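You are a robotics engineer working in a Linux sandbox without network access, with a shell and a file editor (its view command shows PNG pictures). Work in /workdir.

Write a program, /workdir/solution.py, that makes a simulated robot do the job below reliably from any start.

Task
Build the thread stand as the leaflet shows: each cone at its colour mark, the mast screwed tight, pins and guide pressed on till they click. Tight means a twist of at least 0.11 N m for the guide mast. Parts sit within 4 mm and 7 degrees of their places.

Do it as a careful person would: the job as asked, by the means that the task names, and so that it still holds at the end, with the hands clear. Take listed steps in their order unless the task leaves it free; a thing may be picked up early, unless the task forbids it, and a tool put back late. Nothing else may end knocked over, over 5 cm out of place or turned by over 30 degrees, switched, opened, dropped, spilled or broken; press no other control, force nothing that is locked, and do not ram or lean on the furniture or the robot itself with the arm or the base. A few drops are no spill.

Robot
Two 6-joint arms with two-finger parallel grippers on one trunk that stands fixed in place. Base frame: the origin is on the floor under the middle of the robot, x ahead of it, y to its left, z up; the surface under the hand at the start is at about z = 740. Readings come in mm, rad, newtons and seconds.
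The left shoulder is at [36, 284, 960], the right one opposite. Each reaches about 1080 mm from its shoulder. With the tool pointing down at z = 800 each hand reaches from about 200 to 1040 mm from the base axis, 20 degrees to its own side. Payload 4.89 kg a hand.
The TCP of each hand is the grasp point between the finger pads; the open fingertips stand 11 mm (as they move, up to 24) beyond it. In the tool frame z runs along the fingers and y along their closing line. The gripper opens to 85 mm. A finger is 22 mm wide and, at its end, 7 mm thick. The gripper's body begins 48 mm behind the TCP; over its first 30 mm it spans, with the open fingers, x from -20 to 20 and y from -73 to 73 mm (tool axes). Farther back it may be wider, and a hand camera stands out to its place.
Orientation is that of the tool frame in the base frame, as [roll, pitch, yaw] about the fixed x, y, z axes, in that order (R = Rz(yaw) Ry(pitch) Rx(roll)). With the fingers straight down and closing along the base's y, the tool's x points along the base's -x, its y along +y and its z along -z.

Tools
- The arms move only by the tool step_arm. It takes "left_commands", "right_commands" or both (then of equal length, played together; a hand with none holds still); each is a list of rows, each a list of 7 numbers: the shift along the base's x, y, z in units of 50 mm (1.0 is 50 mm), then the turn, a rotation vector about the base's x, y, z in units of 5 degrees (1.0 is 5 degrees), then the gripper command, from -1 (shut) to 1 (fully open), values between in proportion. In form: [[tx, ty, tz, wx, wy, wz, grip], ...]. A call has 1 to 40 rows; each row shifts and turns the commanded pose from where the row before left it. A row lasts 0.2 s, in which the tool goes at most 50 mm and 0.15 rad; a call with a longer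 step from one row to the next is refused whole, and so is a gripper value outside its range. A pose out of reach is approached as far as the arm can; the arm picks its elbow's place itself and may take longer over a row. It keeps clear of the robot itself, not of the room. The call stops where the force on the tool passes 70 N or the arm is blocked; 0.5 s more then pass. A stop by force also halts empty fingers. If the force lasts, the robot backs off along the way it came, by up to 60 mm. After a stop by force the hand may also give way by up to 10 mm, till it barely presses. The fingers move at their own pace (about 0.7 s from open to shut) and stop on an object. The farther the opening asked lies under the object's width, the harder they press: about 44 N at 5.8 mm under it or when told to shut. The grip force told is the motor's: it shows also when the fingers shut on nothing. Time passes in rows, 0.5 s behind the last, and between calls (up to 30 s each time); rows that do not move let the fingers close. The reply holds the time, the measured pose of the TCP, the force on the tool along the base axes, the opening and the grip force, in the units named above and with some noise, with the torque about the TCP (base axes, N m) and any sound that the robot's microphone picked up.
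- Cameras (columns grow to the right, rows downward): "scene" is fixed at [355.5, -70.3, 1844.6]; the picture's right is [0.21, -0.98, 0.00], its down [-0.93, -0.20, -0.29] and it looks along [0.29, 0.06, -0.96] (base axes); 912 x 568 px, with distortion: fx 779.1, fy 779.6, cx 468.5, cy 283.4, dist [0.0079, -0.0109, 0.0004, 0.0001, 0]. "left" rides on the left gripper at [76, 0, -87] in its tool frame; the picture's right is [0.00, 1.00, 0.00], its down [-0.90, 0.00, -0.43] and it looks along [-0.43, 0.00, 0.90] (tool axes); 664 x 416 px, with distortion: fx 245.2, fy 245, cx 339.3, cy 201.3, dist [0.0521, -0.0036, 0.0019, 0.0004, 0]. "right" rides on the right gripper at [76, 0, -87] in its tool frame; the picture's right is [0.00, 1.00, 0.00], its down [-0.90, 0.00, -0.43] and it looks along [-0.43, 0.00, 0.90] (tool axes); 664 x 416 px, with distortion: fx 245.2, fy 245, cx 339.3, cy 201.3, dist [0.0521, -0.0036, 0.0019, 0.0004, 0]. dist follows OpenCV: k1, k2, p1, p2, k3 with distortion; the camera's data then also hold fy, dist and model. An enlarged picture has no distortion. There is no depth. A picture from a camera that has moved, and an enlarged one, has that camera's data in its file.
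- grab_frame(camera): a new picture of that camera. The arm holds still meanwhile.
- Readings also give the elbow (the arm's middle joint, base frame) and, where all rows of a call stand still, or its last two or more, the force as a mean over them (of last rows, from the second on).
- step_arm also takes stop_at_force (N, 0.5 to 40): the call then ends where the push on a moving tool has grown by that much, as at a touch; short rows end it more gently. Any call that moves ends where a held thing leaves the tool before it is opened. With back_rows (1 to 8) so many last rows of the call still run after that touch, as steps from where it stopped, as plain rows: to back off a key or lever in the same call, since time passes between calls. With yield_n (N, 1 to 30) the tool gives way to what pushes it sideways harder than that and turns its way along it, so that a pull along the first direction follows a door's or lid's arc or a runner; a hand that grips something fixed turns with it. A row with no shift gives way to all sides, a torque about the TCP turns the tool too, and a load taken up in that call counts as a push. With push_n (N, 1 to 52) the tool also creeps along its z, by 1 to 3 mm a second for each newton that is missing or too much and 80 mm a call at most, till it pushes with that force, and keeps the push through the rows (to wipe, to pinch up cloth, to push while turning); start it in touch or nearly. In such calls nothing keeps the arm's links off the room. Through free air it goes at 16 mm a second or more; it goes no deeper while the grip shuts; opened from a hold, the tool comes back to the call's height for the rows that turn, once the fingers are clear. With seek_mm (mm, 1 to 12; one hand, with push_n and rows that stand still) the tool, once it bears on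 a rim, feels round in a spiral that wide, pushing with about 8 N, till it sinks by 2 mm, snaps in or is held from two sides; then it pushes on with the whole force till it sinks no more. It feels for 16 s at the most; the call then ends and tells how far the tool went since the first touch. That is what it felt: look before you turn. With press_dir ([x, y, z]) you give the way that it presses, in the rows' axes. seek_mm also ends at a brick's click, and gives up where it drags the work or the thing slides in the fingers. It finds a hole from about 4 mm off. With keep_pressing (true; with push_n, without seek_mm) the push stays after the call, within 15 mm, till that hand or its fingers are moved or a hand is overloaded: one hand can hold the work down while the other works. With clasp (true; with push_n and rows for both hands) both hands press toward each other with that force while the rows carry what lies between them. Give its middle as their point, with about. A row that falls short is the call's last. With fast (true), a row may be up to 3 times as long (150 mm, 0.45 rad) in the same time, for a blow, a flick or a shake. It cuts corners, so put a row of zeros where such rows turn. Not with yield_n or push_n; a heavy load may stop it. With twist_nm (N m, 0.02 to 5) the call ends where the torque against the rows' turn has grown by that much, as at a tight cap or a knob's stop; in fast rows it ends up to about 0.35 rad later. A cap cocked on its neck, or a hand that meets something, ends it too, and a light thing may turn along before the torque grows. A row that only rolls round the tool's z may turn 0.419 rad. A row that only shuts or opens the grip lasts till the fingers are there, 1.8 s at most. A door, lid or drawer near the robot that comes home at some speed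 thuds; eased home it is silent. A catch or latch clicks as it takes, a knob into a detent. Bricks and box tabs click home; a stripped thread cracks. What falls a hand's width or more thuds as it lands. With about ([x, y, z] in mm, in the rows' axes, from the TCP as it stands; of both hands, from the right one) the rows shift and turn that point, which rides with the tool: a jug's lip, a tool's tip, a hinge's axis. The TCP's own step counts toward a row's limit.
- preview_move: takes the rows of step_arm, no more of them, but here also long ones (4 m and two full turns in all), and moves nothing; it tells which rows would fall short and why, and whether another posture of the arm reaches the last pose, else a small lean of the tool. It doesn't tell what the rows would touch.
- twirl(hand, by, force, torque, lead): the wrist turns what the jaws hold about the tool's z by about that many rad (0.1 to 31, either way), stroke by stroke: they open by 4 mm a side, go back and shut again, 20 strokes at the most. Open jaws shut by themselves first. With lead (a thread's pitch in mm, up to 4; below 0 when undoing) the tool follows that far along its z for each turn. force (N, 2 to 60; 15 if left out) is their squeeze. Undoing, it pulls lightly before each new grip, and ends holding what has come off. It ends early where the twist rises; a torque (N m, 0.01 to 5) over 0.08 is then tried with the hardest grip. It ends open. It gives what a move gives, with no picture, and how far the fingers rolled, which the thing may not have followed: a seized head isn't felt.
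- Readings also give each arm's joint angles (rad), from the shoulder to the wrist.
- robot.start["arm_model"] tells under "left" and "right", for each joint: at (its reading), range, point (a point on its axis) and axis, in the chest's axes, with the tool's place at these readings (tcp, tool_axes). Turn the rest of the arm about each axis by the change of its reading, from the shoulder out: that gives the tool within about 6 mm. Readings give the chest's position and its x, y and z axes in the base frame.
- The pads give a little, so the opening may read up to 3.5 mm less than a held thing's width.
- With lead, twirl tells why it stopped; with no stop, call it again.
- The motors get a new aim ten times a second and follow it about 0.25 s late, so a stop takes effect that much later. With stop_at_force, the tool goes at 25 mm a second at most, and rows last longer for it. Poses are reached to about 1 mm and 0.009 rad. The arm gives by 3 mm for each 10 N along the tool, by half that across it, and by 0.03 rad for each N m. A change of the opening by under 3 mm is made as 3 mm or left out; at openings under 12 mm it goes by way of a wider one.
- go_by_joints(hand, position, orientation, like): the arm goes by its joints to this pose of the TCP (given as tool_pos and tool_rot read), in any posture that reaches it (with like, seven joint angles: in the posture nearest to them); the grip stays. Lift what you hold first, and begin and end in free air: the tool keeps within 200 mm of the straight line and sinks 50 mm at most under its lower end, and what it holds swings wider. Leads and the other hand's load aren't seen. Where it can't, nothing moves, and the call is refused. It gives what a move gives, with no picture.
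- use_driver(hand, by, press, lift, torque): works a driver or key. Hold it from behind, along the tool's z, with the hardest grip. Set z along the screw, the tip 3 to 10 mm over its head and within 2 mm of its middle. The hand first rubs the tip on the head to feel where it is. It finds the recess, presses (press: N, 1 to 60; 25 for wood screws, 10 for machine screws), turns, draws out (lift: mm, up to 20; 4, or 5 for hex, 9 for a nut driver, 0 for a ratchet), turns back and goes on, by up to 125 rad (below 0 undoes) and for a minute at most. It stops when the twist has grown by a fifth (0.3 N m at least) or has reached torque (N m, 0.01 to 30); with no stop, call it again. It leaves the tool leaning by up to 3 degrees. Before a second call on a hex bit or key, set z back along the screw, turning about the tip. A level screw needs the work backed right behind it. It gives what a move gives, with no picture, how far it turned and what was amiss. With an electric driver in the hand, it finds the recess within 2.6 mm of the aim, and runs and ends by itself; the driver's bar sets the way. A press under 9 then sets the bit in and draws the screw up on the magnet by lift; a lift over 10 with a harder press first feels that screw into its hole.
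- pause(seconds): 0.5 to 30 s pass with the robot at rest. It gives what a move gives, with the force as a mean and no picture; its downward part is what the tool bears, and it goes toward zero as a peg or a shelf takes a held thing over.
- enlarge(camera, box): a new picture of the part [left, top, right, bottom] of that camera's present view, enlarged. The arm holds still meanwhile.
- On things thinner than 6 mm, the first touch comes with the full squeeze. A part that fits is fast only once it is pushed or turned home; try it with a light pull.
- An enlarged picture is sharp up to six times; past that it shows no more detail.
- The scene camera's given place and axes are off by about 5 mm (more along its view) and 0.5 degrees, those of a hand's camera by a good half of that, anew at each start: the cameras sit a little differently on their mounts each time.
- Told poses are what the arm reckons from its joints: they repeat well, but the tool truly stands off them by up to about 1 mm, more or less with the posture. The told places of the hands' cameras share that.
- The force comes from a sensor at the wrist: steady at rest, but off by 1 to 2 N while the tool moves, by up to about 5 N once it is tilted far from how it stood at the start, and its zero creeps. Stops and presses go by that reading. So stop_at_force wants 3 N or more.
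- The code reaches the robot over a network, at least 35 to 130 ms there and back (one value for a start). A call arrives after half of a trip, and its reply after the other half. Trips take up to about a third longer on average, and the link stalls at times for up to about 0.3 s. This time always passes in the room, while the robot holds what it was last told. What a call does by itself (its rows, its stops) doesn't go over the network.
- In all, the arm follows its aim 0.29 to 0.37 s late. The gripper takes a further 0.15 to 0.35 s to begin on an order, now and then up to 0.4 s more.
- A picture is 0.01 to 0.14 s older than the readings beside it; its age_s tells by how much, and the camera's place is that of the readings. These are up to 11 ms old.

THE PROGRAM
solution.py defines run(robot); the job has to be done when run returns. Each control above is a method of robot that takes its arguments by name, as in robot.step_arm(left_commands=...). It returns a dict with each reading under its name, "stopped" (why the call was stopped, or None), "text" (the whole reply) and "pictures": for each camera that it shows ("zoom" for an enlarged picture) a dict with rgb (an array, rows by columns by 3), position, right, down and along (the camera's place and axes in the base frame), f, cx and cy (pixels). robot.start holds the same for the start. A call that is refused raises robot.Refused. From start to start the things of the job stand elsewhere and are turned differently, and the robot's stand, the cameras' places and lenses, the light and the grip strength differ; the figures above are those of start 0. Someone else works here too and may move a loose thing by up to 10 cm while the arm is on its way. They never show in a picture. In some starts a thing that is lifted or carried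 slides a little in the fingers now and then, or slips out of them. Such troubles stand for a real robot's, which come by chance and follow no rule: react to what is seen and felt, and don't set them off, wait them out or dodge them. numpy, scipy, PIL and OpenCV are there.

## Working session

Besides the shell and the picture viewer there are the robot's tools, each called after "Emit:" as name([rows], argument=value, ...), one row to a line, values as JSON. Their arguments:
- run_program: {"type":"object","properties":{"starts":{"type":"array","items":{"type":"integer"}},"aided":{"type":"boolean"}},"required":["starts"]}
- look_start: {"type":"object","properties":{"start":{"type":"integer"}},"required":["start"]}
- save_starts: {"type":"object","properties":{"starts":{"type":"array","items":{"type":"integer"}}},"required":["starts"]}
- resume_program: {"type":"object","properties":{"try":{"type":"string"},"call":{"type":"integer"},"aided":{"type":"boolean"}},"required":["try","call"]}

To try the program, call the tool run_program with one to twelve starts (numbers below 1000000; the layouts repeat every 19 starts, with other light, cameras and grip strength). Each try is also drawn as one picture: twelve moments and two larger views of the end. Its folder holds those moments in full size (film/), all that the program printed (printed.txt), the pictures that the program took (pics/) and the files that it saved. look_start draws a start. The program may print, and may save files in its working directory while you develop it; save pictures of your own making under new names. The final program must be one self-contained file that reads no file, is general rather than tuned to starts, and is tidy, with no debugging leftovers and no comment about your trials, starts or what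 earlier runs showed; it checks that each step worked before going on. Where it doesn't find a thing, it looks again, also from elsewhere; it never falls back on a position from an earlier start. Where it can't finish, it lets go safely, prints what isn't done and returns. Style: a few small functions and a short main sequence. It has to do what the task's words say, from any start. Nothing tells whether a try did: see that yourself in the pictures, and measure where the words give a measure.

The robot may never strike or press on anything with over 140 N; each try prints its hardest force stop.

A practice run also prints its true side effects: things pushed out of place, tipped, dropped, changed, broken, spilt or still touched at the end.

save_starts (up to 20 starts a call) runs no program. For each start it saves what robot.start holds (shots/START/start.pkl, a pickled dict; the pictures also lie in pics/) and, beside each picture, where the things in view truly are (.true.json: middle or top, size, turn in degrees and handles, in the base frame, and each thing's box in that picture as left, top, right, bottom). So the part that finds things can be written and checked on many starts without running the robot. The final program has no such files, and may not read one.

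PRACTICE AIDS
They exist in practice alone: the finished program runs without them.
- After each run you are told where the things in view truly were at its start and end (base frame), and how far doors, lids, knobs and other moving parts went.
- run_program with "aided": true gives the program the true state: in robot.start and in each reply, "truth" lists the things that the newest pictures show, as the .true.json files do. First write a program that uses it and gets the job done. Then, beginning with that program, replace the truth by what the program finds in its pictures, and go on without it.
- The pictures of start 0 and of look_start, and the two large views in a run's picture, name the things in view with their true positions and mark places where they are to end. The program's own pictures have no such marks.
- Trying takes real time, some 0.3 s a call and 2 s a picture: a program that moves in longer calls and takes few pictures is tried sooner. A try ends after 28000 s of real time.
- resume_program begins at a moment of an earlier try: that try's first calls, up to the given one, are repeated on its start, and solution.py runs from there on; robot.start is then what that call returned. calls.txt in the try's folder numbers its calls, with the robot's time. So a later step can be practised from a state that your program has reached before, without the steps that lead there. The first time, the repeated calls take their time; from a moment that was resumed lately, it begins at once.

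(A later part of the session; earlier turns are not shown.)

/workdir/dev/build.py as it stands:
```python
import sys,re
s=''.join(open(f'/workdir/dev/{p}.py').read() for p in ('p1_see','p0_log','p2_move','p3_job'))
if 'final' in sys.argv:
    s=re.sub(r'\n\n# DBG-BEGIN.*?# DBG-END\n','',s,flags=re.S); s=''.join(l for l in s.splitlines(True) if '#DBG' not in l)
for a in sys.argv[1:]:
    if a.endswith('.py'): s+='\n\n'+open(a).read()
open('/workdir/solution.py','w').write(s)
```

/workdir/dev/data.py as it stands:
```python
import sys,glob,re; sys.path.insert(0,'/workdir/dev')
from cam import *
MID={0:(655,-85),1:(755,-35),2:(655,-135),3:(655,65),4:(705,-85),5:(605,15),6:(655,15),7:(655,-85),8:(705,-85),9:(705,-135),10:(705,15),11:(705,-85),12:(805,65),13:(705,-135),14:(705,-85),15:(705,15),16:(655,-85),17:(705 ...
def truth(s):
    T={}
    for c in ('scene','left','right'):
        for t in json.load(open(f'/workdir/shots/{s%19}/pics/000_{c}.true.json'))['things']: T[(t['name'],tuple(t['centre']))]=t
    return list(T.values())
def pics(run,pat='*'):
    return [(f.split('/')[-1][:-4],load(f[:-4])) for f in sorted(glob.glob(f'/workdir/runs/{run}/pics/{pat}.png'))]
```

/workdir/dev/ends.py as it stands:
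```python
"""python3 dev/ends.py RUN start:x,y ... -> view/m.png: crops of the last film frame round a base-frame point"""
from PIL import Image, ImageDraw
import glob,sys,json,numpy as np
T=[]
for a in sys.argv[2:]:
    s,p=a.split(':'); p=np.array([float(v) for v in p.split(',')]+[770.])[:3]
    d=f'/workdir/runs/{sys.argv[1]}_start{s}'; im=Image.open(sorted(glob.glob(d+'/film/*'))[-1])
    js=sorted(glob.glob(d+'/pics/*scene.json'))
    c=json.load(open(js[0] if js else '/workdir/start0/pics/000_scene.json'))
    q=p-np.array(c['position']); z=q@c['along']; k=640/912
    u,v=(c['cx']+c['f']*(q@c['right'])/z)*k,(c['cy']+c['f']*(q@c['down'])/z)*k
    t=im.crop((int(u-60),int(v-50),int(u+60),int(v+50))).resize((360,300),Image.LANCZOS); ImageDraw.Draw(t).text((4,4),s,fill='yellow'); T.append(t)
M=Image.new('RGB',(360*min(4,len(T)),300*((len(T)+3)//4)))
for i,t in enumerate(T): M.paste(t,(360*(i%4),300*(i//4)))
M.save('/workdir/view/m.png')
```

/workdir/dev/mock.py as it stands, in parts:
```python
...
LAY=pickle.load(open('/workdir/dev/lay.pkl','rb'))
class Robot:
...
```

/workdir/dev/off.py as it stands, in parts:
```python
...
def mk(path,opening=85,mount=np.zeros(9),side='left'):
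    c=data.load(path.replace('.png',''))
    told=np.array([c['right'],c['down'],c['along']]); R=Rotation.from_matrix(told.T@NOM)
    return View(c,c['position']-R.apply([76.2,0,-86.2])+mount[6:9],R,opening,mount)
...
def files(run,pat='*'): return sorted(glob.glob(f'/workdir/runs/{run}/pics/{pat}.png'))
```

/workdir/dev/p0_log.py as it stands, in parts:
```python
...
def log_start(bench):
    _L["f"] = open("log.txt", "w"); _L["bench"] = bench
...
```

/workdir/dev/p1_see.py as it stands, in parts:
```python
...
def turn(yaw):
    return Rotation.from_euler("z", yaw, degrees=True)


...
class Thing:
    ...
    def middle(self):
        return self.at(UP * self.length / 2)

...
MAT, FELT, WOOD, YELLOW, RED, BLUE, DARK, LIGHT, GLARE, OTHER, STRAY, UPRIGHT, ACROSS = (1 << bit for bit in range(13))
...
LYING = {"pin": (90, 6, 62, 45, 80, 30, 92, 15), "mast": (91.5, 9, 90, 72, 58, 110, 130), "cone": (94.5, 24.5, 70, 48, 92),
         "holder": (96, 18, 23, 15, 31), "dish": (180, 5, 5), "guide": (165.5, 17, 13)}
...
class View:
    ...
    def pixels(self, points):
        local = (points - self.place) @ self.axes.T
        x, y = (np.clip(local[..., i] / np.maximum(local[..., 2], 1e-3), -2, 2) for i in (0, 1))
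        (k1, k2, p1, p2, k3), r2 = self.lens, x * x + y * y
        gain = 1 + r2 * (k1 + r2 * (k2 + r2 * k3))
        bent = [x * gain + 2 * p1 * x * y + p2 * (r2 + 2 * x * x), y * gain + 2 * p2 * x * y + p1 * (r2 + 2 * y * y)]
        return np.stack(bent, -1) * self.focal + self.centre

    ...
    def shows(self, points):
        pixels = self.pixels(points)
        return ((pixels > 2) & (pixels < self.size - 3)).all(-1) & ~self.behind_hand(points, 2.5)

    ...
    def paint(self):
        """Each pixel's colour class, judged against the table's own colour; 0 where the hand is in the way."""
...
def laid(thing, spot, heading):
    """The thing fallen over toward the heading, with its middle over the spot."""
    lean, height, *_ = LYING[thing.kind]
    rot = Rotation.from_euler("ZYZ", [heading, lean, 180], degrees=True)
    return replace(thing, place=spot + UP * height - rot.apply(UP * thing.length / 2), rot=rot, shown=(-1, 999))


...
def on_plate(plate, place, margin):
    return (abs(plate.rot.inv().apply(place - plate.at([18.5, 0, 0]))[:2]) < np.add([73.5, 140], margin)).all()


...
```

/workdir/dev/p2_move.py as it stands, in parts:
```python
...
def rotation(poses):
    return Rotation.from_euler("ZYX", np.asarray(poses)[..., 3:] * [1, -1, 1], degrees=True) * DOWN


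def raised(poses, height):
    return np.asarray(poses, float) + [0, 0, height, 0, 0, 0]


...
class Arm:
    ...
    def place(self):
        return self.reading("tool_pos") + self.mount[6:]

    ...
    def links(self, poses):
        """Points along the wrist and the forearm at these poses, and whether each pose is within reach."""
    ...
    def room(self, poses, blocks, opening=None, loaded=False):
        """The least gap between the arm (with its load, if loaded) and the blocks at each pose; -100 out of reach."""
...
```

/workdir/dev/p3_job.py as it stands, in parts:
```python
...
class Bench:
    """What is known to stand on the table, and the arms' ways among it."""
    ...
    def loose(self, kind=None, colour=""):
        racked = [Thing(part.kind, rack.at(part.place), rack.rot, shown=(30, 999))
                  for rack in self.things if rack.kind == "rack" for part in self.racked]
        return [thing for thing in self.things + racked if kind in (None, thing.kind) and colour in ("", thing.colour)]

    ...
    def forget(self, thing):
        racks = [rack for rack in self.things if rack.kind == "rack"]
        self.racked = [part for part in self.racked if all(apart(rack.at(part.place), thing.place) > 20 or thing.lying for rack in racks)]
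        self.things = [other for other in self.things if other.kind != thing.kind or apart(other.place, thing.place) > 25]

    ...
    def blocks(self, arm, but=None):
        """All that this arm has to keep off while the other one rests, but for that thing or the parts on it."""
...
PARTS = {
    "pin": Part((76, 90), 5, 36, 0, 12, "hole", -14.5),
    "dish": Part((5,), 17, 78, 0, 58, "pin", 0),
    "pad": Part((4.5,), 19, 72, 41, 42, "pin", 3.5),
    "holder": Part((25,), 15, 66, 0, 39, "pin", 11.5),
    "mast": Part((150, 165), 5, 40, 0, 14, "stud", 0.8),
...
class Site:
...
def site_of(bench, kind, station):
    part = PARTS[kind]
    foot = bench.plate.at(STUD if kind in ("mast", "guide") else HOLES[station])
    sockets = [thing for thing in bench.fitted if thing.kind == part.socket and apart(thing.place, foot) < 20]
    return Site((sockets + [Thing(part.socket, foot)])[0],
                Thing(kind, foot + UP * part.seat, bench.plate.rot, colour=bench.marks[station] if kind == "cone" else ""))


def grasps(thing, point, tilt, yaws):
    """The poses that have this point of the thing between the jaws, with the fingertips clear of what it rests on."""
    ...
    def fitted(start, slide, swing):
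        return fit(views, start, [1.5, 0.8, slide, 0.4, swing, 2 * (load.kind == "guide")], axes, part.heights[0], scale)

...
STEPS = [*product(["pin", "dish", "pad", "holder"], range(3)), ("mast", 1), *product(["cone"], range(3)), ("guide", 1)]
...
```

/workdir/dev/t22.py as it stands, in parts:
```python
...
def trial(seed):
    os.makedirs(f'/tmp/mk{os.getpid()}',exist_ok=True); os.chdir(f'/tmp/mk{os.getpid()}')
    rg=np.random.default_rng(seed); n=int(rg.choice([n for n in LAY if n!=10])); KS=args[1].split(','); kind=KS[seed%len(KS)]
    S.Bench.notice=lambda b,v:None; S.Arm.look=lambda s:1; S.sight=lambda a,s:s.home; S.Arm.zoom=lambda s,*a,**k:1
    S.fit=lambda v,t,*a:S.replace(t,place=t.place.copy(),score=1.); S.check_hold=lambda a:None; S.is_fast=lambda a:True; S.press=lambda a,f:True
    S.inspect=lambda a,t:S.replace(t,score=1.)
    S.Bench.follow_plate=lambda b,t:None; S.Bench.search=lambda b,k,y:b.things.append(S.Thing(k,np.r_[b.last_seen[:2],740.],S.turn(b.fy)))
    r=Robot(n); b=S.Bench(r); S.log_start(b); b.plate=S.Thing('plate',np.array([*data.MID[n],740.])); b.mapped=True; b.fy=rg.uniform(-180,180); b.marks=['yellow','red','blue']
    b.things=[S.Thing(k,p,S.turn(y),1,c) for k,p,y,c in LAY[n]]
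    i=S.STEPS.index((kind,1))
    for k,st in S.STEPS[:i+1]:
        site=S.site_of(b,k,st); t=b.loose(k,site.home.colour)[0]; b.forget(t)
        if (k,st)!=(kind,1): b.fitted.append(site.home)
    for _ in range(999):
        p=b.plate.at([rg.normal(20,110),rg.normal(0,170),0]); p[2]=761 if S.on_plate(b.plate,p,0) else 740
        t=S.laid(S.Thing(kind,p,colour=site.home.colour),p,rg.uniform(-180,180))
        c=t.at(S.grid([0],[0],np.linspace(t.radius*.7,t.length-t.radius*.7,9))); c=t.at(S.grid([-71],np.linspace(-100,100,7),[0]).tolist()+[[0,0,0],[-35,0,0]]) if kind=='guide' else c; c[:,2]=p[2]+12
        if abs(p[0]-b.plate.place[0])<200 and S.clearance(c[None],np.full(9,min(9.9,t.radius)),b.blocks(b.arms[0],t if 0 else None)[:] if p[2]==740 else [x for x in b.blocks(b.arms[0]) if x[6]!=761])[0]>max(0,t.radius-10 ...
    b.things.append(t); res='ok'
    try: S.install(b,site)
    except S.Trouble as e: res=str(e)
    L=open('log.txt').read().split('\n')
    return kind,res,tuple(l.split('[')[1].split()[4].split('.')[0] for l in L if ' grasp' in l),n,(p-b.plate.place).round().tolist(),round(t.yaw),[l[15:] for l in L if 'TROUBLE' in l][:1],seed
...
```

```bash
cd /workdir; for s in 330 331 332 333; do echo "## $s"; grep -h "==\|TROUBLE\|DROPPED\|harness\|grasp\|drag \| seen\| set " runs/030_start$s/log.txt | sed -n '5,$p' | cut -c1-120; done
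```

```text
## 330
  89.1 grasp pin left [804.5 243.7 827.0 -60.0  0.0  0.0] 38
  92.4 seen [805.2 243.8 746.0] [0.6 0.1 0.0] 0.0 0.61
 108.1 DROPPED topple pin [742.6 108.8 745.6] -102
 115.0 grasp pin left [641.0 76.3 764.9 75.0  0.0  0.0] -6
 120.6 seen [658.2 141.2 746.0] [5.6 21.4 0.0] -2.5 0.52
 120.6 grasp pin left [640.0  83.4 767.0 -107.5  16.0  0.0] -6
 128.3 seen [656.4 137.0 746.0] [-1.8 -4.2 0.0] 0.9 0.35
 153.4 set pin [535.9 118.1 746.2] [-0.3 0.9 -0.0] [515.7 173.7 767.7 109.9 15.9  0.0]
 160.1 grasp pin left [513.6 179.8 765.7 109.8 -45.0  0.0] 37
 165.9 seen [534.1 119.5 746.0] [-1.8 1.4 0.0] 0.6 0.57
 192.1 set pin [518.0 167.9 741.3] [-0.0 0.0 1.0] [498.0 167.7 807.0  0.3 45.0  0.1]
 197.5 grasp pin left [517.9 168.0 821.0  0.0  0.0  0.0] 40
 201.0 seen [517.3 167.8 740.0] [-0.6 -0.2 0.0] 0.0 0.7
 226.2 == ('pin', 2)
 226.2 grasp pin left [810.4 197.7 826.6 -45.0 24.0  0.0] 33
 230.4 seen [812.9 196.0 746.0] [1.0 -0.3 0.0] 0.0 0.59
 245.5 DROPPED topple pin [805.4 -13.7 745.6] 141
 251.2 grasp pin left [830.6 66.1 764.9 -44.9  0.0  0.0] 9
 255.2 seen [862.2 33.4 746.0] [-0.3 -1.0 0.0] -1.6 0.61
 277.1 set pin [727.7 87.3 746.1] [-0.3 0.9 0.0] [712.1 129.8 765.1 -69.8 -0.0 -0.1]
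 283.2 grasp pin left [705.4 148.9 765.7 109.9 -45.0  0.0] 37
 288.8 seen [728.3 88.3 746.0] [0.6 1.0 0.0] 1.3 0.57
 314.9 set pin [708.9 136.7 740.7] [0.0 -0.0 1.0] [689.4 136.6 807.0 -0.4 45.0  0.2]
 321.1 grasp pin left [709.1 136.4 821.0  0.0  0.0  0.0] 40
 325.0 seen [707.8 137.0 740.0] [-1.3 0.7 0.0] 0.0 0.51
 350.8 == ('holder', 1)
 350.8 grasp holder right [662.5 -277.5 780.0 -60.0  0.0  0.0] 35
 357.4 seen [663.7 -276.3 740.0] [1.2 1.2 0.0] 0.0 0.65
 385.1 == ('mast', 1)
 385.1 grasp mast left [820.4 142.5 901.0  0.0  0.0  0.0] 37
 391.9 seen [820.6 143.8 746.0] [0.2 1.3 0.0] 0.0 0.68
 406.2 DROPPED topple mast [937.3 204.7 748.6] -191
 478.6 grasp mast right [606.0 -127.4 788.0  90.4  16.0  0.0] -3
 483.1 seen [589.8 -185.7 772.5] [-15.2 -189.6  0.0] 178.2 0.41
 483.1 grasp mast right [591.1 -129.1 788.0  88.7  16.0  0.0] 9
 486.4 seen [588.4 -184.3 772.5] [-1.4 1.4 0.0] 0.0 0.39
 498.2 TROUBLE the mast is not in the jaws
 609.0 grasp mast left [605.8 -127.8 788.0  90.4  16.0  0.0] -4
 614.3 seen [588.8 -188.4 772.5] [-16.0 -191.9  0.0] 178.0 0.38
 614.3 grasp mast left [590.4 -131.8 788.0  88.4  16.0  0.0] 6
 617.1 seen [588.2 -186.6 772.5] [-0.6 1.7 0.0] 0.1 0.37
 627.6 TROUBLE the mast is not in the jaws
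 778.3 grasp mast right [529.2 -404.3 895.0  0.0  0.0  0.0] 36
 785.4 seen [530.4 -408.2 740.0] [1.1 -3.8 0.0] 0.0 0.28
 819.7 grasp mast left [605.5 -125.6 788.0  90.5  16.0  0.0] -5
 826.0 seen [589.0 -183.3 772.5] [-15.4 -189.0  0.0] 177.9 0.37
 826.0 grasp mast left [590.5 -126.7 788.0  88.4  16.0  0.0] 3
 828.9 seen [587.9 -182.0 772.5] [-1.1 1.3 0.0] -0.0 0.37
 839.8 TROUBLE the mast is not in the jaws
 946.0 grasp mast left [605.9 -127.5 788.0  90.3  16.0  0.0] -3
 952.4 seen [588.8 -185.7 772.5] [-16.5 -189.6  0.0] 178.1 0.38
 952.4 grasp mast left [590.4 -129.1 788.0  88.4  16.0  0.0] 5
 955.5 seen [588.1 -191.9 772.5] [-0.7 -6.2 0.0] 0.2 0.37
 966.7 TROUBLE the mast is not in the jaws
 966.7 TROUBLE GAVE UP the mast is not in the jaws
 970.5 == ('cone', 1)
 970.5 grasp cone right [902.3 -465.0 837.9  0.0  8.0  0.0] 35
 978.3 seen [903.9 -463.5 740.0] [-0.1 1.5 0.0] 0.0 0.83
 999.1 DROPPED topple cone [737.3 -307.4 759.4] 117
1040.2 grasp cone left [623.7 -260.0 775.3  91.5  0.0  0.0] 12
1044.3 seen [626.4 -319.9 768.8] [0.8 9.8 0.0] 3.9 0.34
1044.3 grasp cone left [621.9 -272.2 777.0  95.4  0.0  0.0] 8
1047.3 seen [626.3 -319.2 768.8] [-0.1 0.7 0.0] 0.0 0.51
1057.8 TROUBLE the cone is not in the jaws
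1117.8 grasp cone left [623.7 -258.0 775.3  93.4  0.0  0.0] 8
1121.7 seen [626.5 -323.4 768.8] [-1.3 4.3 0.0] 2.2 0.38
1142.2 set cone [568.4 -363.6 768.9] [-0.3 0.9 -0.1] [545.4 -299.9 775.6 109.8  -0.4  -0.0]
1148.9 grasp cone left [542.0 -290.8 772.6 110.0 -39.5  0.0] 32
1154.4 seen [566.9 -360.0 768.8] [-1.5 3.6 0.0] 1.1 0.64
1179.0 set cone [582.6 -280.5 742.7] [0.0 0.0 1.0] [572.6 -280.6 818.2  0.3  54.9  0.1]
1184.5 grasp cone left [582.6 -280.3 838.0  0.0  0.0  0.0] 39
1187.3 seen [581.8 -280.7 740.0] [-0.8 -0.4 0.0] 0.0 0.77
## 331
  91.6 grasp pin left [827.8 204.3 827.0 -60.0  0.0  0.0] 38
  95.0 seen [827.5 204.1 746.0] [-0.4 -0.2 0.0] 0.0 0.67
 112.2 DROPPED topple pin [870.2 -116.3 745.6] 195
 149.7 grasp pin left [826.2 254.3 821.0  0.0  0.0  0.0] 40
 153.7 seen [832.2 253.1 740.0] [6.0 -1.1 0.0] 0.0 0.1
 181.9 grasp pin right [892.0 -349.2 767.0 147.9  16.0  0.0] 4
 188.1 seen [935.5 -374.8 746.0] [82.8 -50.2  0.0] -176.3 0.16
 205.4 grasp pin left [820.6 -109.0 765.7 -166.0 -45.0  0.0] -184
 205.4 TROUBLE no arm can get at the pin
 209.6 grasp pin left [820.6 -109.0 765.7 -166.0 -45.0  0.0] -187
 209.6 TROUBLE no arm can get at the pin
 211.4 grasp pin left [820.6 -109.0 765.7 -166.0 -45.0  0.0] -191
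 211.4 TROUBLE no arm can get at the pin
 213.2 grasp pin left [820.0 -109.2 763.7 -166.0 -55.0  0.0] -189
 213.2 TROUBLE no arm can get at the pin
 213.2 TROUBLE GAVE UP no arm can get at the pin
 213.2 == ('pin', 2)
 213.2 grasp pin left [820.6 -109.0 765.7 -166.0 -45.0  0.0] -187
 213.2 harness no arm can get at the pin
 213.2 grasp pin left [820.6 -109.0 765.7 -166.0 -45.0  0.0] -185
 213.2 TROUBLE no arm can get at the pin
 215.6 grasp pin left [820.6 -109.0 765.7 -166.0 -45.0  0.0] -188
 215.6 TROUBLE no arm can get at the pin
 217.4 grasp pin left [820.6 -109.0 765.7 -166.0 -45.0  0.0] -189
 217.4 TROUBLE no arm can get at the pin
 219.2 grasp pin left [821.2 -108.9 766.9 -166.0 -35.0  0.0] -189
 219.2 TROUBLE no arm can get at the pin
 219.2 TROUBLE GAVE UP no arm can get at the pin
 219.2 == ('holder', 1)
 219.2 grasp holder right [840.5 -137.5 780.0 -45.0  0.0  0.0] 24
 227.2 seen [837.6 -140.7 740.0] [-2.9 -3.2 0.0] 0.0 0.6
 251.6 == ('mast', 1)
 251.6 grasp mast left [831.1 101.0 901.0  0.0  0.0  0.0] 36
 258.9 seen [831.3 103.0 746.0] [0.2 1.9 0.0] -0.0 0.69
 278.5 DROPPED topple mast [992.8 235.2 748.6] -156
 287.8 grasp mast left [931.1 185.4 764.9 -145.6  0.0  0.0] 8
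 293.9 seen [991.8 218.9 751.5] [1.2 -7.2 0.0] -3.1 0.55
 293.9 grasp mast left [930.3 181.5 764.9 -148.7  0.0  0.0] 8
 297.0 seen [992.1 218.9 751.5] [0.4 0.0 0.0] -0.4 0.61
 323.4 set mast [790.3 333.3 751.1] [-0.3 0.9 -0.0] [765.3 402.2 765.7 110.0  0.9  0.3]
 330.0 grasp mast left [758.6 421.4 765.4 109.8 -46.5  0.0] 37
 335.8 seen [789.7 334.4 751.5] [-0.6 1.1 0.0] 0.0 0.59
 361.6 set mast [756.4 425.3 741.3] [-0.0 -0.0 1.0] [739.6 424.8 834.3 -0.1 44.7  0.3]
 368.4 grasp mast left [756.2 424.7 895.0  0.0  0.0  0.0] 39
 373.1 seen [757.1 424.6 740.0] [0.8 -0.1 0.0] 0.0 0.61
 539.3 == ('cone', 1)
 539.3 grasp cone right [874.8 -473.5 837.9  0.0  8.0  0.0] 35
 546.6 seen [876.0 -479.5 740.0] [-0.5 -6.0 0.0] 0.0 0.77
 556.8 harness the cone is not in the jaws
 558.6 grasp cone right [865.7 -484.9 837.9  0.0  8.0  0.0] 38
 561.6 seen [867.6 -485.6 740.0] [0.3 -0.7 0.0] 0.0 0.78
## 332
  92.9 grasp pin left [823.9 187.9 827.0 60.0  0.0  0.0] 38
  96.7 seen [809.6 188.9 746.0] [-14.3  1.0  0.0] 0.0 0.71
  96.7 grasp pin left [809.6 188.9 827.0 60.0  0.0  0.0] 39
  98.3 grasp pin left [825.9 191.6 827.0 60.0  0.0  0.0] 39
  99.6 seen [810.9 190.4 746.0] [-15.0 -1.3  0.0] 0.0 0.7
  99.6 grasp pin left [810.9 190.4 827.0 60.0  0.0  0.0] 39
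 101.1 seen [822.7 188.6 746.0] [11.8 -1.8 0.0] 0.0 0.78
 101.1 grasp pin left [822.7 188.6 827.0 60.0  0.0  0.0] 39
 102.8 seen [822.8 188.4 746.0] [0.1 -0.2 0.0] 0.0 0.66
 118.8 DROPPED topple pin [716.5 68.0 745.6] -65
 126.7 grasp pin left [795.3 34.4 765.7 -62.8 -45.0  0.0] -182
 126.7 TROUBLE no clear way
 132.8 grasp pin left [795.3 34.4 765.7 -62.8 -45.0  0.0] -184
 132.8 TROUBLE no clear way
 134.9 grasp pin left [795.3 34.4 765.7 -62.8 -45.0  0.0] -185
 134.9 TROUBLE no clear way
 137.1 grasp pin left [795.3 34.4 765.7 -62.8 -45.0  0.0] -184
 137.1 TROUBLE no clear way
 137.1 TROUBLE GAVE UP no clear way
 137.1 == ('pin', 2)
 137.1 grasp pin left [795.3 34.4 765.7 -62.8 -45.0  0.0] -188
 137.1 harness no clear way
 137.1 grasp pin left [795.3 34.4 765.7 -62.8 -45.0  0.0] -182
 137.1 TROUBLE no clear way
 139.9 grasp pin left [795.3 34.4 765.7 -62.8 -45.0  0.0] -183
 139.9 TROUBLE no clear way
 142.1 grasp pin left [795.3 34.4 765.7 -62.8 -45.0  0.0] -183
 142.1 TROUBLE no clear way
 144.4 grasp pin left [795.6 33.9 763.7 -62.8 -55.0  0.0] -187
 144.4 TROUBLE no clear way
 144.4 TROUBLE GAVE UP no clear way
 144.4 == ('holder', 1)
 144.4 grasp holder left [569.0 -168.5 780.0  0.0  0.0  0.0] 40
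 147.3 seen [571.3 -166.3 740.0] [2.3 2.2 0.0] 0.0 0.7
 171.3 == ('mast', 1)
 171.3 grasp mast left [821.3 86.4 901.0  0.0  8.0  0.0] 38
 174.9 seen [821.7 86.4 746.0] [-0.3 0.0 0.0] -0.0 0.69
 189.4 DROPPED topple mast [645.3 114.2 748.6] 19
 204.5 grasp mast left [742.6 149.9 767.0 18.1 16.0  0.0] 14
 209.4 seen [657.1 120.9 751.5] [-1.3 -1.4 0.0] -6.4 0.51
 209.4 grasp mast left [727.6 135.5 764.9 11.7  0.0  0.0] 12
 212.3 seen [657.7 120.8 751.5] [0.6 -0.1 0.0] 0.2 0.59
 233.9 set mast [729.5 65.8 751.5] [-0.3 0.9 -0.0] [704.5 134.6 765.8 110.0  0.1  0.1]
 241.1 grasp mast left [697.8 153.8 765.4 109.8 -46.5  0.0] 37
 247.0 seen [737.2 68.1 751.5] [7.8 2.3 0.0] -1.2 0.58
 247.0 grasp mast left [707.4 156.8 765.4 108.6 -46.5  0.0] 38
 249.6 seen [738.4 66.3 751.5] [1.2 -1.7 0.0] 0.2 0.61
 275.5 set mast [697.1 154.7 738.9] [-0.0 -0.0 1.0] [680.2 154.6 829.1  0.1 45.2  0.1]
 282.2 grasp mast left [696.2 154.6 895.0  0.0  8.0  0.0] 38
 285.9 seen [696.4 153.6 740.0] [-0.5 -1.0 0.0] 0.0 0.56
 453.4 == ('cone', 1)
 453.4 grasp cone right [937.8 -521.0 837.9  0.0  8.0  0.0] 38
 457.1 seen [942.2 -516.7 740.0] [2.7 4.3 0.0] 0.0 0.83
 474.7 DROPPED topple cone [584.7 -267.6 759.4] 4
 484.9 grasp cone right [691.7 -335.8 772.6  11.5 -39.5  0.0] 20
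 492.9 seen [616.5 -356.7 768.8] [0.6 -5.5 0.0] 2.8 0.6
 516.7 set cone [567.9 -293.2 741.5] [-0.0 -0.0 1.0] [557.7 -293.5 817.6  0.2  55.0  0.2]
 522.1 grasp cone right [566.1 -293.2 837.9  0.0  8.0  0.0] 38
 525.0 seen [567.1 -292.8 740.0] [-0.6 0.5 0.0] 0.0 0.79
## 333
  91.8 grasp pin left [862.1 355.7 827.0 -75.0  0.0  0.0] 38
  96.0 seen [862.6 355.7 746.0] [0.4 0.0 0.0] 0.0 0.71
 113.6 DROPPED topple pin [644.5 -193.2 745.6] 68
 121.1 grasp pin left [1049.4 153.3 765.7 -168.9 -45.0  0.0] -185
 121.1 TROUBLE no arm can get at the pin
 124.4 grasp pin left [1049.4 153.3 765.7 -168.9 -45.0  0.0] -186
 124.4 TROUBLE no arm can get at the pin
 126.4 grasp pin left [1049.4 153.3 765.7 -168.9 -45.0  0.0] -185
 126.4 TROUBLE no arm can get at the pin
 128.2 grasp pin left [1049.4 153.3 765.7 -168.9 -45.0  0.0] -187
 128.2 TROUBLE no arm can get at the pin
 128.2 TROUBLE GAVE UP no arm can get at the pin
 128.2 == ('pin', 2)
 128.2 grasp pin left [1049.4 153.3 765.7 -168.9 -45.0  0.0] -186
 128.2 harness no arm can get at the pin
 128.2 grasp pin left [1049.4 153.3 765.7 -168.9 -45.0  0.0] -185
 128.2 TROUBLE no arm can get at the pin
 130.8 grasp pin left [1049.4 153.3 765.7 -168.9 -45.0  0.0] -185
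 130.8 TROUBLE no arm can get at the pin
 132.8 grasp pin right [1049.4 153.3 765.7 -168.9 -45.0  0.0] -190
 132.8 TROUBLE no arm can get at the pin
 134.9 grasp pin left [1049.4 153.3 765.7 -168.9 -45.0  0.0] -185
 134.9 TROUBLE no arm can get at the pin
 134.9 TROUBLE GAVE UP no arm can get at the pin
 134.9 == ('holder', 1)
 134.9 grasp holder right [826.5 -263.0 780.0  15.0  0.0  0.0] 37
 142.8 seen [831.2 -266.0 740.0] [4.7 -3.0 0.0] 0.0 0.68
 168.1 == ('mast', 1)
 168.1 grasp mast left [851.0 254.4 901.0  0.0  0.0  0.0] 37
 175.2 seen [850.9 255.4 746.0] [-0.0 1.0 0.0] -0.0 0.64
 193.1 DROPPED topple mast [898.9 -22.4 748.6] 188
 203.6 grasp mast left [842.2 -61.7 767.0  7.7 16.0  0.0] 10
 207.8 seen [907.8 -49.7 751.5] [6.8 4.0 0.0] -1.2 0.53
 207.8 grasp mast left [834.9 -58.0 767.0  6.5 16.0  0.0] 12
 210.2 seen [908.1 -50.8 751.5] [0.3 -1.0 0.0] -0.8 0.59
 231.5 set mast [888.2 18.1 751.5] [-0.3 0.9 -0.0] [863.7 84.9 767.3 -69.8 16.3 -0.1]
 237.2 grasp mast left [855.9 105.2 766.8 110.3 -36.5  0.0] 31
 242.6 seen [888.1 30.1 751.5] [-0.1 12.0 0.0] 0.7 0.6
 242.6 grasp mast left [854.7 116.8 766.8 111.1 -36.5  0.0] 32
 244.9 seen [888.3 29.8 751.5] [0.2 -0.3 0.0] -0.1 0.59
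 255.5 TROUBLE the mast is not in the jaws
 266.9 grasp mast left [831.1 75.5 767.0 -77.7 16.0  0.0] -19
 271.0 seen [834.4  8.8 751.5] [0.5 -6.6 0.0] -0.9 0.71
 281.8 TROUBLE the mast is not in the jaws
 315.7 grasp mast right [680.7 -158.3 765.4  73.4 -46.5  0.0] 23
 322.1 seen [634.4 -273.6 751.5] [-19.6 -25.6  0.0] -4.8 0.53
 322.1 grasp mast left [682.4 -151.4 767.0 -111.4  16.0  0.0] -15
 332.0 seen [635.2 -272.9 751.5] [0.8 0.7 0.0] 0.3 0.44
 353.3 set mast [568.1 -238.5 752.3] [-0.3 0.9 -0.0] [523.8 -117.0 767.5 -70.0  16.8  0.1]
 359.1 grasp mast left [536.7 -150.4 765.4 109.7 -46.5  0.0] 34
 364.8 seen [511.9 -40.5 751.5] [-56.3 198.0  0.0] 179.1 0.28
 370.1 grasp mast left [839.4 65.7 764.9 102.8  0.0  0.0] -12
 376.0 seen [840.5  7.1 751.5] [-2.0 0.1 0.0] -1.1 0.68
 396.8 set mast [887.2 17.3 751.1] [-0.3 0.9 -0.0] [867.3 72.8 764.7 109.7 -0.1 -0.2]
 403.5 grasp mast left [855.6 105.4 765.4 109.8 -46.5  0.0] 29
 409.4 seen [881.4 -16.7 751.5] [-5.9 -34.0  0.0] 0.1 0.17
 415.7 grasp mast left [832.0 60.7 765.4 95.8 -46.5  0.0] 18
 421.4 seen [839.9 -37.3 751.5] [-1.6 -4.9 0.0] -0.4 0.61
 447.9 set mast [857.5 171.3 740.2] [-0.0 -0.0 1.0] [840.7 171.2 830.7  0.0 45.1  0.1]
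 453.8 grasp mast left [857.2 171.2 895.0  0.0  0.0  0.0] 38
 457.5 seen [858.5 171.2 740.0] [1.2 0.0 0.0] 0.0 0.59
 622.8 == ('cone', 1)
 622.8 grasp cone right [848.6 -449.3 837.5 -30.0  16.0  0.0] 32
 629.5 seen [853.0 -450.5 740.0] [1.5 0.5 0.0] 0.0 0.8
 648.0 DROPPED topple cone [600.7 170.3 759.4] -30
 657.9 grasp cone left [571.8 -5.3 775.3 -21.8  0.0  0.0] -3
 660.8 seen [507.3 20.3 768.8] [0.3 -0.4 0.0] -0.0 0.43
 660.8 grasp cone left [572.1 -5.7 775.3 -21.9  0.0  0.0] -2
 663.2 seen [507.5 19.4 768.8] [0.1 -0.8 -0.0] 0.5 0.5
 684.6 set cone [587.4 -200.5 775.2] [-0.3 0.9 -0.1] [562.7 -133.4 781.3 110.2  -0.4  -0.0]
 691.6 grasp cone left [560.5 -126.4 771.1 110.0 -49.5  0.0] 37
 697.4 seen [600.2 -196.3 768.8] [12.7 4.2 0.0] 4.0 0.65
 697.4 grasp cone left [568.2 -124.2 771.1 113.9 -49.5  0.0] 38
 700.0 seen [600.2 -196.6 768.8] [0.0 -0.2 0.0] -0.1 0.67
 725.6 set cone [568.6 -149.2 741.0] [0.0 0.0 1.0] [560.6 -148.9 819.7  -0.1  44.8  -0.2]
 730.6 grasp cone left [567.0 -149.1 837.9  0.0  8.0  0.0] 38
 733.0 seen [569.4 -149.7 740.0] [0.8 -0.7 0.0] -0.0 0.77
```

```bash
cd /workdir; python3 dev/ends.py 030 330:840,240 331:834,-102 332:786,44 333:1049,153; grep -h "stray" runs/030_start330/log.txt | awk '$1>406 && $1<480' | cut -c1-150 | awk '{ if ($0 ~ /\[8[0-9][0-9]\.[0-9] [12][0-9][0-9]/) print }' | head -20; grep -h "stray" runs/030_start333/log.txt | head -8 | cut -c1-150; ls dev/t4*.py; head -30 dev/t44.py
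```

```text
 410.5 stray mast [854.5 247.2 835.0] 1.0 -> False [853.3 249.9 835.0] 0 0.21 167.0
 410.5 stray mast [785.5 270.5 835.0] 0.75 -> False [803.5 260.7 835.0] 0 0.13 206.0
 447.5 stray mast [857.5 227.5 835.0] 0.88 -> False [857.3 220.4 835.0] 0 0.2 144.0
 121.1 stray pin [637.5 114.0 792.5] 0.88 -> False [642.0 113.3 792.5] 0 0.15 58.0
 121.1 stray pin [640.5 -88.5 792.5] 0.75 -> False [641.3 -89.6 792.5] 0 0.16 124.0
 121.1 stray pin [1004.2 146.0 746.0] 0.62 -> True [1021.3 147.9 746.0] -169 0.49 18.0
 121.1 stray pin [1054.5 156.0 746.0] 0.44 -> True [1062.2 155.8 746.0] -169 0.58 9.0
 203.6 stray mast [796.5 -13.0 856.0] 0.31 -> False [808.5 -6.8 856.0] 0 0.06 83.0
 203.6 stray mast [819.0 -65.6 749.0] 0.54 -> True [806.9 -66.5 749.0] -172 0.64 88.0
 203.6 stray mast [882.5 -59.0 749.0] 0.33 -> True [852.6 -61.1 749.0] 6 0.34 84.0
 266.9 stray mast [816.0 103.1 749.0] 0.94 -> True [813.7 108.2 749.0] 102 0.64 105.0
dev/t4.py
dev/t40.py
dev/t41.py
dev/t42.py
dev/t43.py
dev/t44.py
dev/t45.py
dev/t46.py
from fits import *
from multiprocessing import Pool
import re
DOWN = Rotation.from_euler("y", 180, degrees=True)
def one(d):
    run=d.split('/')[-1]; F=load(run); L=open(d+'/log.txt').read().split('\n'); out=[]
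    for r in F:
        th,fi=r['T']
        if len(r['views'])!=2 or th.kind not in('pin','mast') or th.lying or th.place[2]<770: continue
        i=[k for k,l in enumerate(L) if ' held ' in l and abs(float(l[:6])-r['t'])<.1]
        if not i or not any(' low ' in l for l in L[i[0]-6:i[0]]): continue
        taps=0
        for l in L[i[0]+1:]:
            if ' tap ' in l: taps+=1
            if ' press ' in l or 'catch' in l or 'socket' in l: break
        ok=' press ' in l or 'catch' in l
        V=views(r); axes=turn((V[0].tool_rot*DOWN).as_euler('ZYX',degrees=True)[0]); piv=76 if th.kind=='pin' else 150
        first=fit(V[:1],th,[1.5,.8,7,.4,2,0],axes,piv)
        slid=abs(first.place[2]-th.place[2])>2
        wide=fit(V,first if slid else th,[1.5,.8,4 if slid else .12,.4,2,0],axes,piv)
        nar=fit(V,th,[1,.8,.12,.4,.7,0],axes,piv)
        f=lambda t:axes.inv().apply(t.place-th.place).round(1).tolist()
        out.append((run,th.kind,ok,f(fi),f(wide),round(wide.score,2),f(nar),round(nar.score,2)))
    return out
if __name__=='__main__':
    R=sum(Pool(2).map(one,sorted(glob.glob('/workdir/runs/019_*')+glob.glob('/workdir/runs/02[01]_*'))),[])
    print(len(R),sum(r[2] for r in R))
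    for r in R:
        if not r[2] or np.abs(np.subtract(r[3],r[4])).max()>.7 or np.abs(np.subtract(r[3],r[6])).max()>.7: print(r[0][9:],*r[1:])
```

View /workdir/view/m.png

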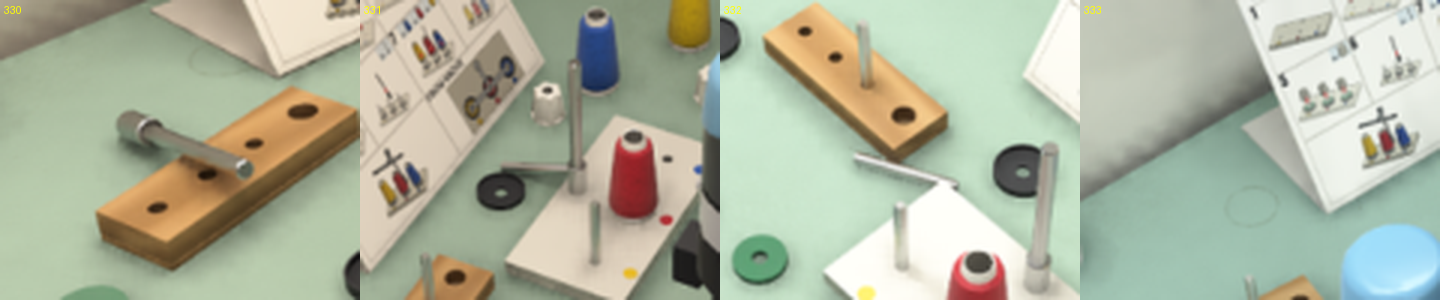

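```bash
cd /workdir/dev; grep -l mark_strays t*.py a*.py; f=$(grep -l mark_strays t*.py | tail -1); cat $f; cat fits.py | head -30; grep -n "grab_frame" ../runs/030_start330/calls.txt | awk '{print}' | sed -n '28,50p' | cut -c1-100
```

```text
t21.py
t26.py
t27.py
import sys; sys.path.insert(0,'/workdir/dev'); sys.argv=sys.argv[:1]
from fits import *
import re,json
def known_of(run,t):
    L=open(f'/workdir/runs/{run}/log.txt').read()
    s=re.findall(r'survey .*',L)[-1]; K={'d':'dish','p':'pad','h':'holder','c':'cone'}
    return [Thing(K[k[0]],np.array([int(x),int(y),740.])) for k,x,y in re.findall(r"\('(\w+)', (-?\d+), (-?\d+)\)",s) if k[0] in K]
for s,p,kind in ((108,[749,140,753],'pin'),(110,[661,227,752],'pin')):
    run=f'018_start{s}'; P=Thing('plate',np.array([*data.MID[s%19],740.])); known=known_of(run,0)
    for f in [f for f in files(run,'*') if 'zoom' not in f and 'scene' not in f][22:40]:
        v=mk(f)
        if v.place[2]>1080 and v.shows(np.array([p],float)).all():
            v.mark_strays(P,known,kind); S=[t for t in strays(v,kind,P) if t.lying]
            print(f[-14:],v.place.round(),[(np.int32(t.middle-p).tolist(),round(float(t.score),2)) for t in S])
"""python3 fits.py RUN [t0 t1 | kind] : list fits / draw them (prior yellow, fitted magenta)"""
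from off import *
import json
def load(run):
    F=pickle.load(open(f'/workdir/runs/{run}/fits.pkl','rb')); idx=[]
    for f in files(run,'*zoom'):
        j=json.load(open(f[:-3]+'json')); idx.append((f,np.r_[j['position'],j['f'],j['cx'],j['cy']]))
    for r in F:
        r['files']=[min(idx,key=lambda i:abs(i[1]-np.r_[v[0],v[1],v[2],v[3]]).sum())[0] for v in r['views']]
        r['T']=[Thing(k,p,Rotation.from_quat(q),s,'',*w) for k,p,q,s,*w in r['things']]
    return F
def views(r):
    out=[]
    for f,v in zip(r['files'],r['views']):
        w=View(data.load(f[:-4]),v[6],Rotation.from_quat(v[7]),v[8],np.zeros(9)); w.place,w.axes=v[4],v[5]; out.append(w)
    return out
def show(rs,cols=3,f=.75):
    ims=[]
    for r in rs:
        v=views(r)[-1]; im=draw(v,r['T'][1],draw(v,r['T'][0],scale=r['scale'],col=(255,255,0)),scale=r['scale'])
        cv2.putText(im,f"{r['t']:.0f} {r['T'][1].kind} {r['T'][1].score:.2f}",(5,25),0,.8,(255,0,0),2); ims.append(im)
    sheet(ims,cols,f=f)
if __name__=='__main__':
    rs=[]
    for spec in sys.argv[1:]:
        run,*ts=spec.split(':'); F=load(run)
        for t in ts:
            t,*i=t.split('.'); c=[r for r in F if abs(r['t']-float(t))<1.01]
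            rs+= [c[int(i[0])]] if i else c
    show(rs)
158:158 251.3 s grab_frame
164:164 255.2 s grab_frame
179:179 283.3 s grab_frame
184:184 288.9 s grab_frame
199:199 321.1 s grab_frame
204:204 325.1 s grab_frame
226:226 357.4 s grab_frame
244:244 385.4 s grab_frame
247:247 391.9 s grab_frame
259:259 410.6 s grab_frame
263:263 413.1 s grab_frame
269:269 417.8 s grab_frame
271:271 420.9 s grab_frame
277:277 425.8 s grab_frame
284:284 435.5 s grab_frame
288:288 439.1 s grab_frame
292:292 441.6 s grab_frame
297:297 447.6 s grab_frame
301:301 450.4 s grab_frame
306:306 454.8 s grab_frame
312:312 459.9 s grab_frame
317:317 464.4 s grab_frame
323:323 473.0 s grab_frame
```

```bash
cd /workdir/dev; python3 build.py; cat off.py | head -40; cat > t47.py <<'E'
import sys; sys.path.insert(0,'/workdir/dev'); sys.argv=sys.argv[:1]
from fits import *
run='030_start330'; p=np.array([840,240,773.]); ims=[]
for f in [f for f in files(run,'*') if 'zoom' not in f and 'scene' not in f]:
    v=mk(f)
    if 250<int(f.split('/')[-1].split('_')[0])<330 and v.place[2]>1080 and v.shows(p[None]).all():
        u=v.pixels(p).astype(int); print(f[-14:],u)
        a=np.zeros(v.paint.shape+(3,),np.uint8)
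        for c,col in ((MAT,(0,160,0)),(OTHER,(255,0,255)),(DARK,(40,40,40)),(LIGHT,(200,200,200)),(GLARE,(255,255,255)),(YELLOW,(255,255,0)),(RED,(255,0,0)),(FELT,(0,255,255))): a[v.paint&c>0]=col
        a[v.paint==WOOD]=(200,120,30)
        crop=lambda im:cv2.resize(np.pad(im,((100,100),(100,100),(0,0)))[u[1]+20:u[1]+180,u[0]+20:u[0]+180],(400,400),interpolation=0)
        ims.append(np.vstack([crop(v.picture['rgb']),crop(a[1:,1:])]))
cv2.imwrite('/workdir/view/m.png',np.hstack(ims[:4])[...,::-1])
E
python3 t47.py
```

```text
import sys; sys.path.insert(0,'/workdir/dev')
from p1_see import *
import p1_see; p1_see.log_fit=p1_see.log=lambda *a:None
import data, glob, pickle
from PIL import Image
np.set_printoptions(suppress=True,precision=2,linewidth=170)
NOM=np.array([[0,1,0],[-.9026,0,-.4306],[-.4306,0,.9026]])
def mk(path,opening=85,mount=np.zeros(9),side='left'):
    c=data.load(path.replace('.png',''))
    told=np.array([c['right'],c['down'],c['along']]); R=Rotation.from_matrix(told.T@NOM)
    return View(c,c['position']-R.apply([76.2,0,-86.2])+mount[6:9],R,opening,mount)
PAL={0:(0,0,0),MAT:(120,200,140),GLARE:(200,255,220),FELT:(0,100,0),WOOD:(190,120,40),YELLOW:(255,255,0),RED:(255,0,0),BLUE:(0,0,255),DARK:(60,60,60),LIGHT:(255,255,255),METAL:(160,160,160),OTHER:(255,0,255)}
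def painted(v):
    o=np.zeros(v.paint.shape+(3,),np.uint8)
    for k,c in PAL.items(): o[v.paint==k]=c
    o[(v.paint&WOOD>0)&(v.paint!=WOOD)]=(220,160,90)
    return o[1:-1,1:-1]
def draw(v,th,img=None,scale=1,col=(255,0,255)):
    img=v.picture['rgb'].copy() if img is None else img
    p,_=outline(th,v.place); P=th.at(p*scale); P=P[v.shows(P)]
    for u in v.pixels(P): cv2.circle(img,(int(u[0]*16),int(u[1]*16)),20,col,-1,cv2.LINE_AA,4)
    return img
def sheet(imgs,cols,out='/workdir/view/m.png',f=1):
    imgs=[cv2.resize(i,(int(664*f),int(416*f)),interpolation=cv2.INTER_AREA) for i in imgs]
    while len(imgs)%cols: imgs.append(imgs[0]*0)
    Image.fromarray(np.vstack([np.hstack(imgs[i:i+cols]) for i in range(0,len(imgs),cols)])).save(out)
def files(run,pat='*'): return sorted(glob.glob(f'/workdir/runs/{run}/pics/{pat}.png'))
s/297_left.png [320 134]
s/301_left.png [323 231]
s/309_left.png [327 292]
```

View /workdir/view/m.png

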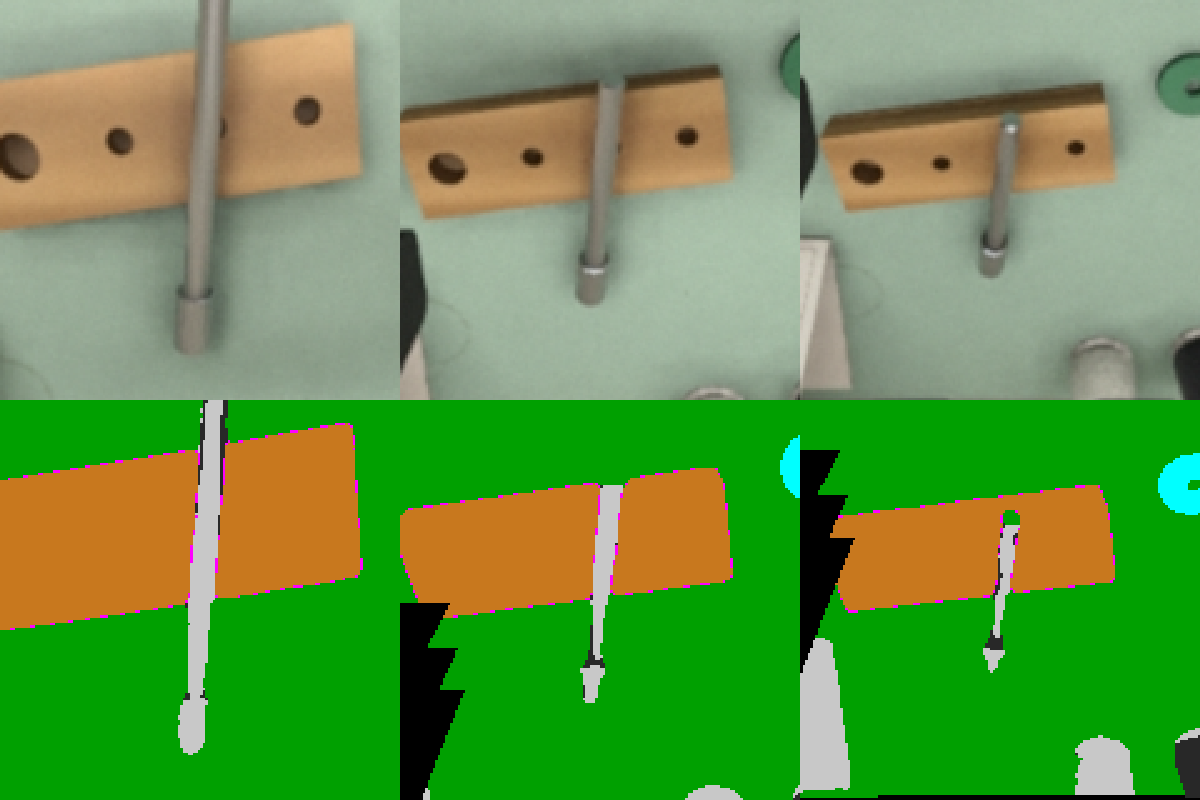

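```bash
cd /workdir/dev; cat > t48.py <<'E'
import sys; args=sys.argv[1:]; sys.argv=sys.argv[:1]
from mock import *
from multiprocessing import Pool
import os,collections
from itertools import product
def scene(seed,kind):
    rg=np.random.default_rng(seed); n=int(rg.choice([n for n in LAY if n!=10]))
    r=Robot(n); b=S.Bench(r); S.log_start(b); b.plate=S.Thing('plate',np.array([*data.MID[n],740.])); b.mapped=True; b.marks=['yellow','red','blue']
    b.things=[S.Thing(k,p,S.turn(y),1,c) for k,p,y,c in LAY[n]]
    me=(kind,int(rg.integers(3)) if kind!='mast' else 1); i=S.STEPS.index(me)
    for k,st in S.STEPS[:i+1]:
        site=S.site_of(b,k,st); t=b.loose(k,site.home.colour)[0]; src=t.place; b.forget(t)
        if (k,st)!=me: b.fitted.append(site.home)
    while 1:
        u=rg.uniform(); p=src*(1-u)+site.home.place*u+np.r_[rg.normal(0,45,2),0]; p[2]=761 if S.on_plate(b.plate,p,0) else 740
        h=rg.uniform(-180,180); t=S.laid(S.Thing(kind,p,colour=site.home.colour),p,h)
        def gaps(t,h): 
            b2=b.plate; g=b.gaps(t,0*S.UP,h); return g
        if p[0]<b.plate.place[0]-200 or gaps(t,30).min()<t.radius: continue
        g=gaps(t,5)
        if g.min()<t.radius:
            if g.min()<1 and (g>3).mean()>.45 and (g[0]>3 or g[-1]>3): t.askew=True; return b,t,site,'propped'
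            continue
        if rg.random()<.4: return b,t,site,'free'
        sg=rg.choice([-1,1]); 
        for k in range(int(rg.exponential(100))):
            q=np.r_[t.middle[:2],t.floor]+S.turn(t.yaw+90*sg).apply([1,0,0]); y=t.yaw
            t2=S.laid(t,q,y); g=gaps(t2,5); R=min(t.radius,7) if kind=='mast' else t.radius
            if g.min()<R:
                j=np.argmin(g)-4
                t2=S.laid(t,q,y+sg*np.sign(j)*np.degrees(1.1/(abs(j)*(t.length-2*t.radius)/8+1e-9)) if j else y)
                if not j or gaps(t2,5).min()<R-.3: return b,t,site,'rolled'
            if S.on_plate(b.plate,q,0)!=(t.floor==761): break
            t=t2
        else: return b,t,site,'free'
def feasible(b,t,op,asides,tilts,rolls):
    H=S.LYING[t.kind][2:]; P=[]
    for a,h,ti,ro in product(asides,H,tilts,rolls):
        p=S.grasps(t,[0,a,h],ti,t.yaw+np.arange(-360,361,180)); 
        if ro:
            tip=p[:,:3]+S.rotation(p).apply([0,0,18]); p[:,5]=ro; p[:,:3]=tip-S.rotation(p).apply([0,0,18])+S.UP*abs(np.sin(np.radians(ro)))*(op/2)
        P.append(p)
    P=np.concatenate(P); best=-100
    for arm in b.arms:
        bl=b.blocks(arm,t); room=np.min([arm.room(P,bl,o) for o in (op,S.PARTS[t.kind].width)],0)
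        best=max(best,np.where(arm.links(S.raised(P,94))[1],room,-100).max())
    return best>2
def trial(seed):
    os.makedirs(f'/tmp/mk{os.getpid()}',exist_ok=True); os.chdir(f'/tmp/mk{os.getpid()}')
    kind=['pin','mast'][seed%2]; b,t,site,how=scene(seed,kind); w=S.PARTS[kind].wide; n=S.PARTS[kind].width+10
    return kind,how,[feasible(b,t,*o) for o in ((w,(0,-10,10),(0,16),(0,)),(n,(0,-2,2),(0,16),(0,)),(n,(0,-2,2),(-32,-16,0,16,32,44),(0,)),(n,(0,-2,2),(-32,-16,0,16,32,44),(0,-15,15)))],seed
if __name__=='__main__':
    R=Pool(2).map(trial,range(int(args[0])))
    for k in sorted({r[:2] for r in R}):
        A=np.array([r[2] for r in R if r[:2]==k]); print(k,len(A),(~A).sum(0),(~A.any(1)).sum())
E
time python3 t48.py 600
```

```text
('mast', 'free') 56 [2 2 2 0] 0
('mast', 'propped') 213 [47 46 44 37] 37
('mast', 'rolled') 31 [4 5 4 1] 1
('pin', 'free') 130 [0 2 1 0] 0
('pin', 'propped') 123 [14 14 13 11] 11
('pin', 'rolled') 47 [4 4 4 4] 4
real	2m30.154s
user	4m31.722s
sys	0m23.941s
```

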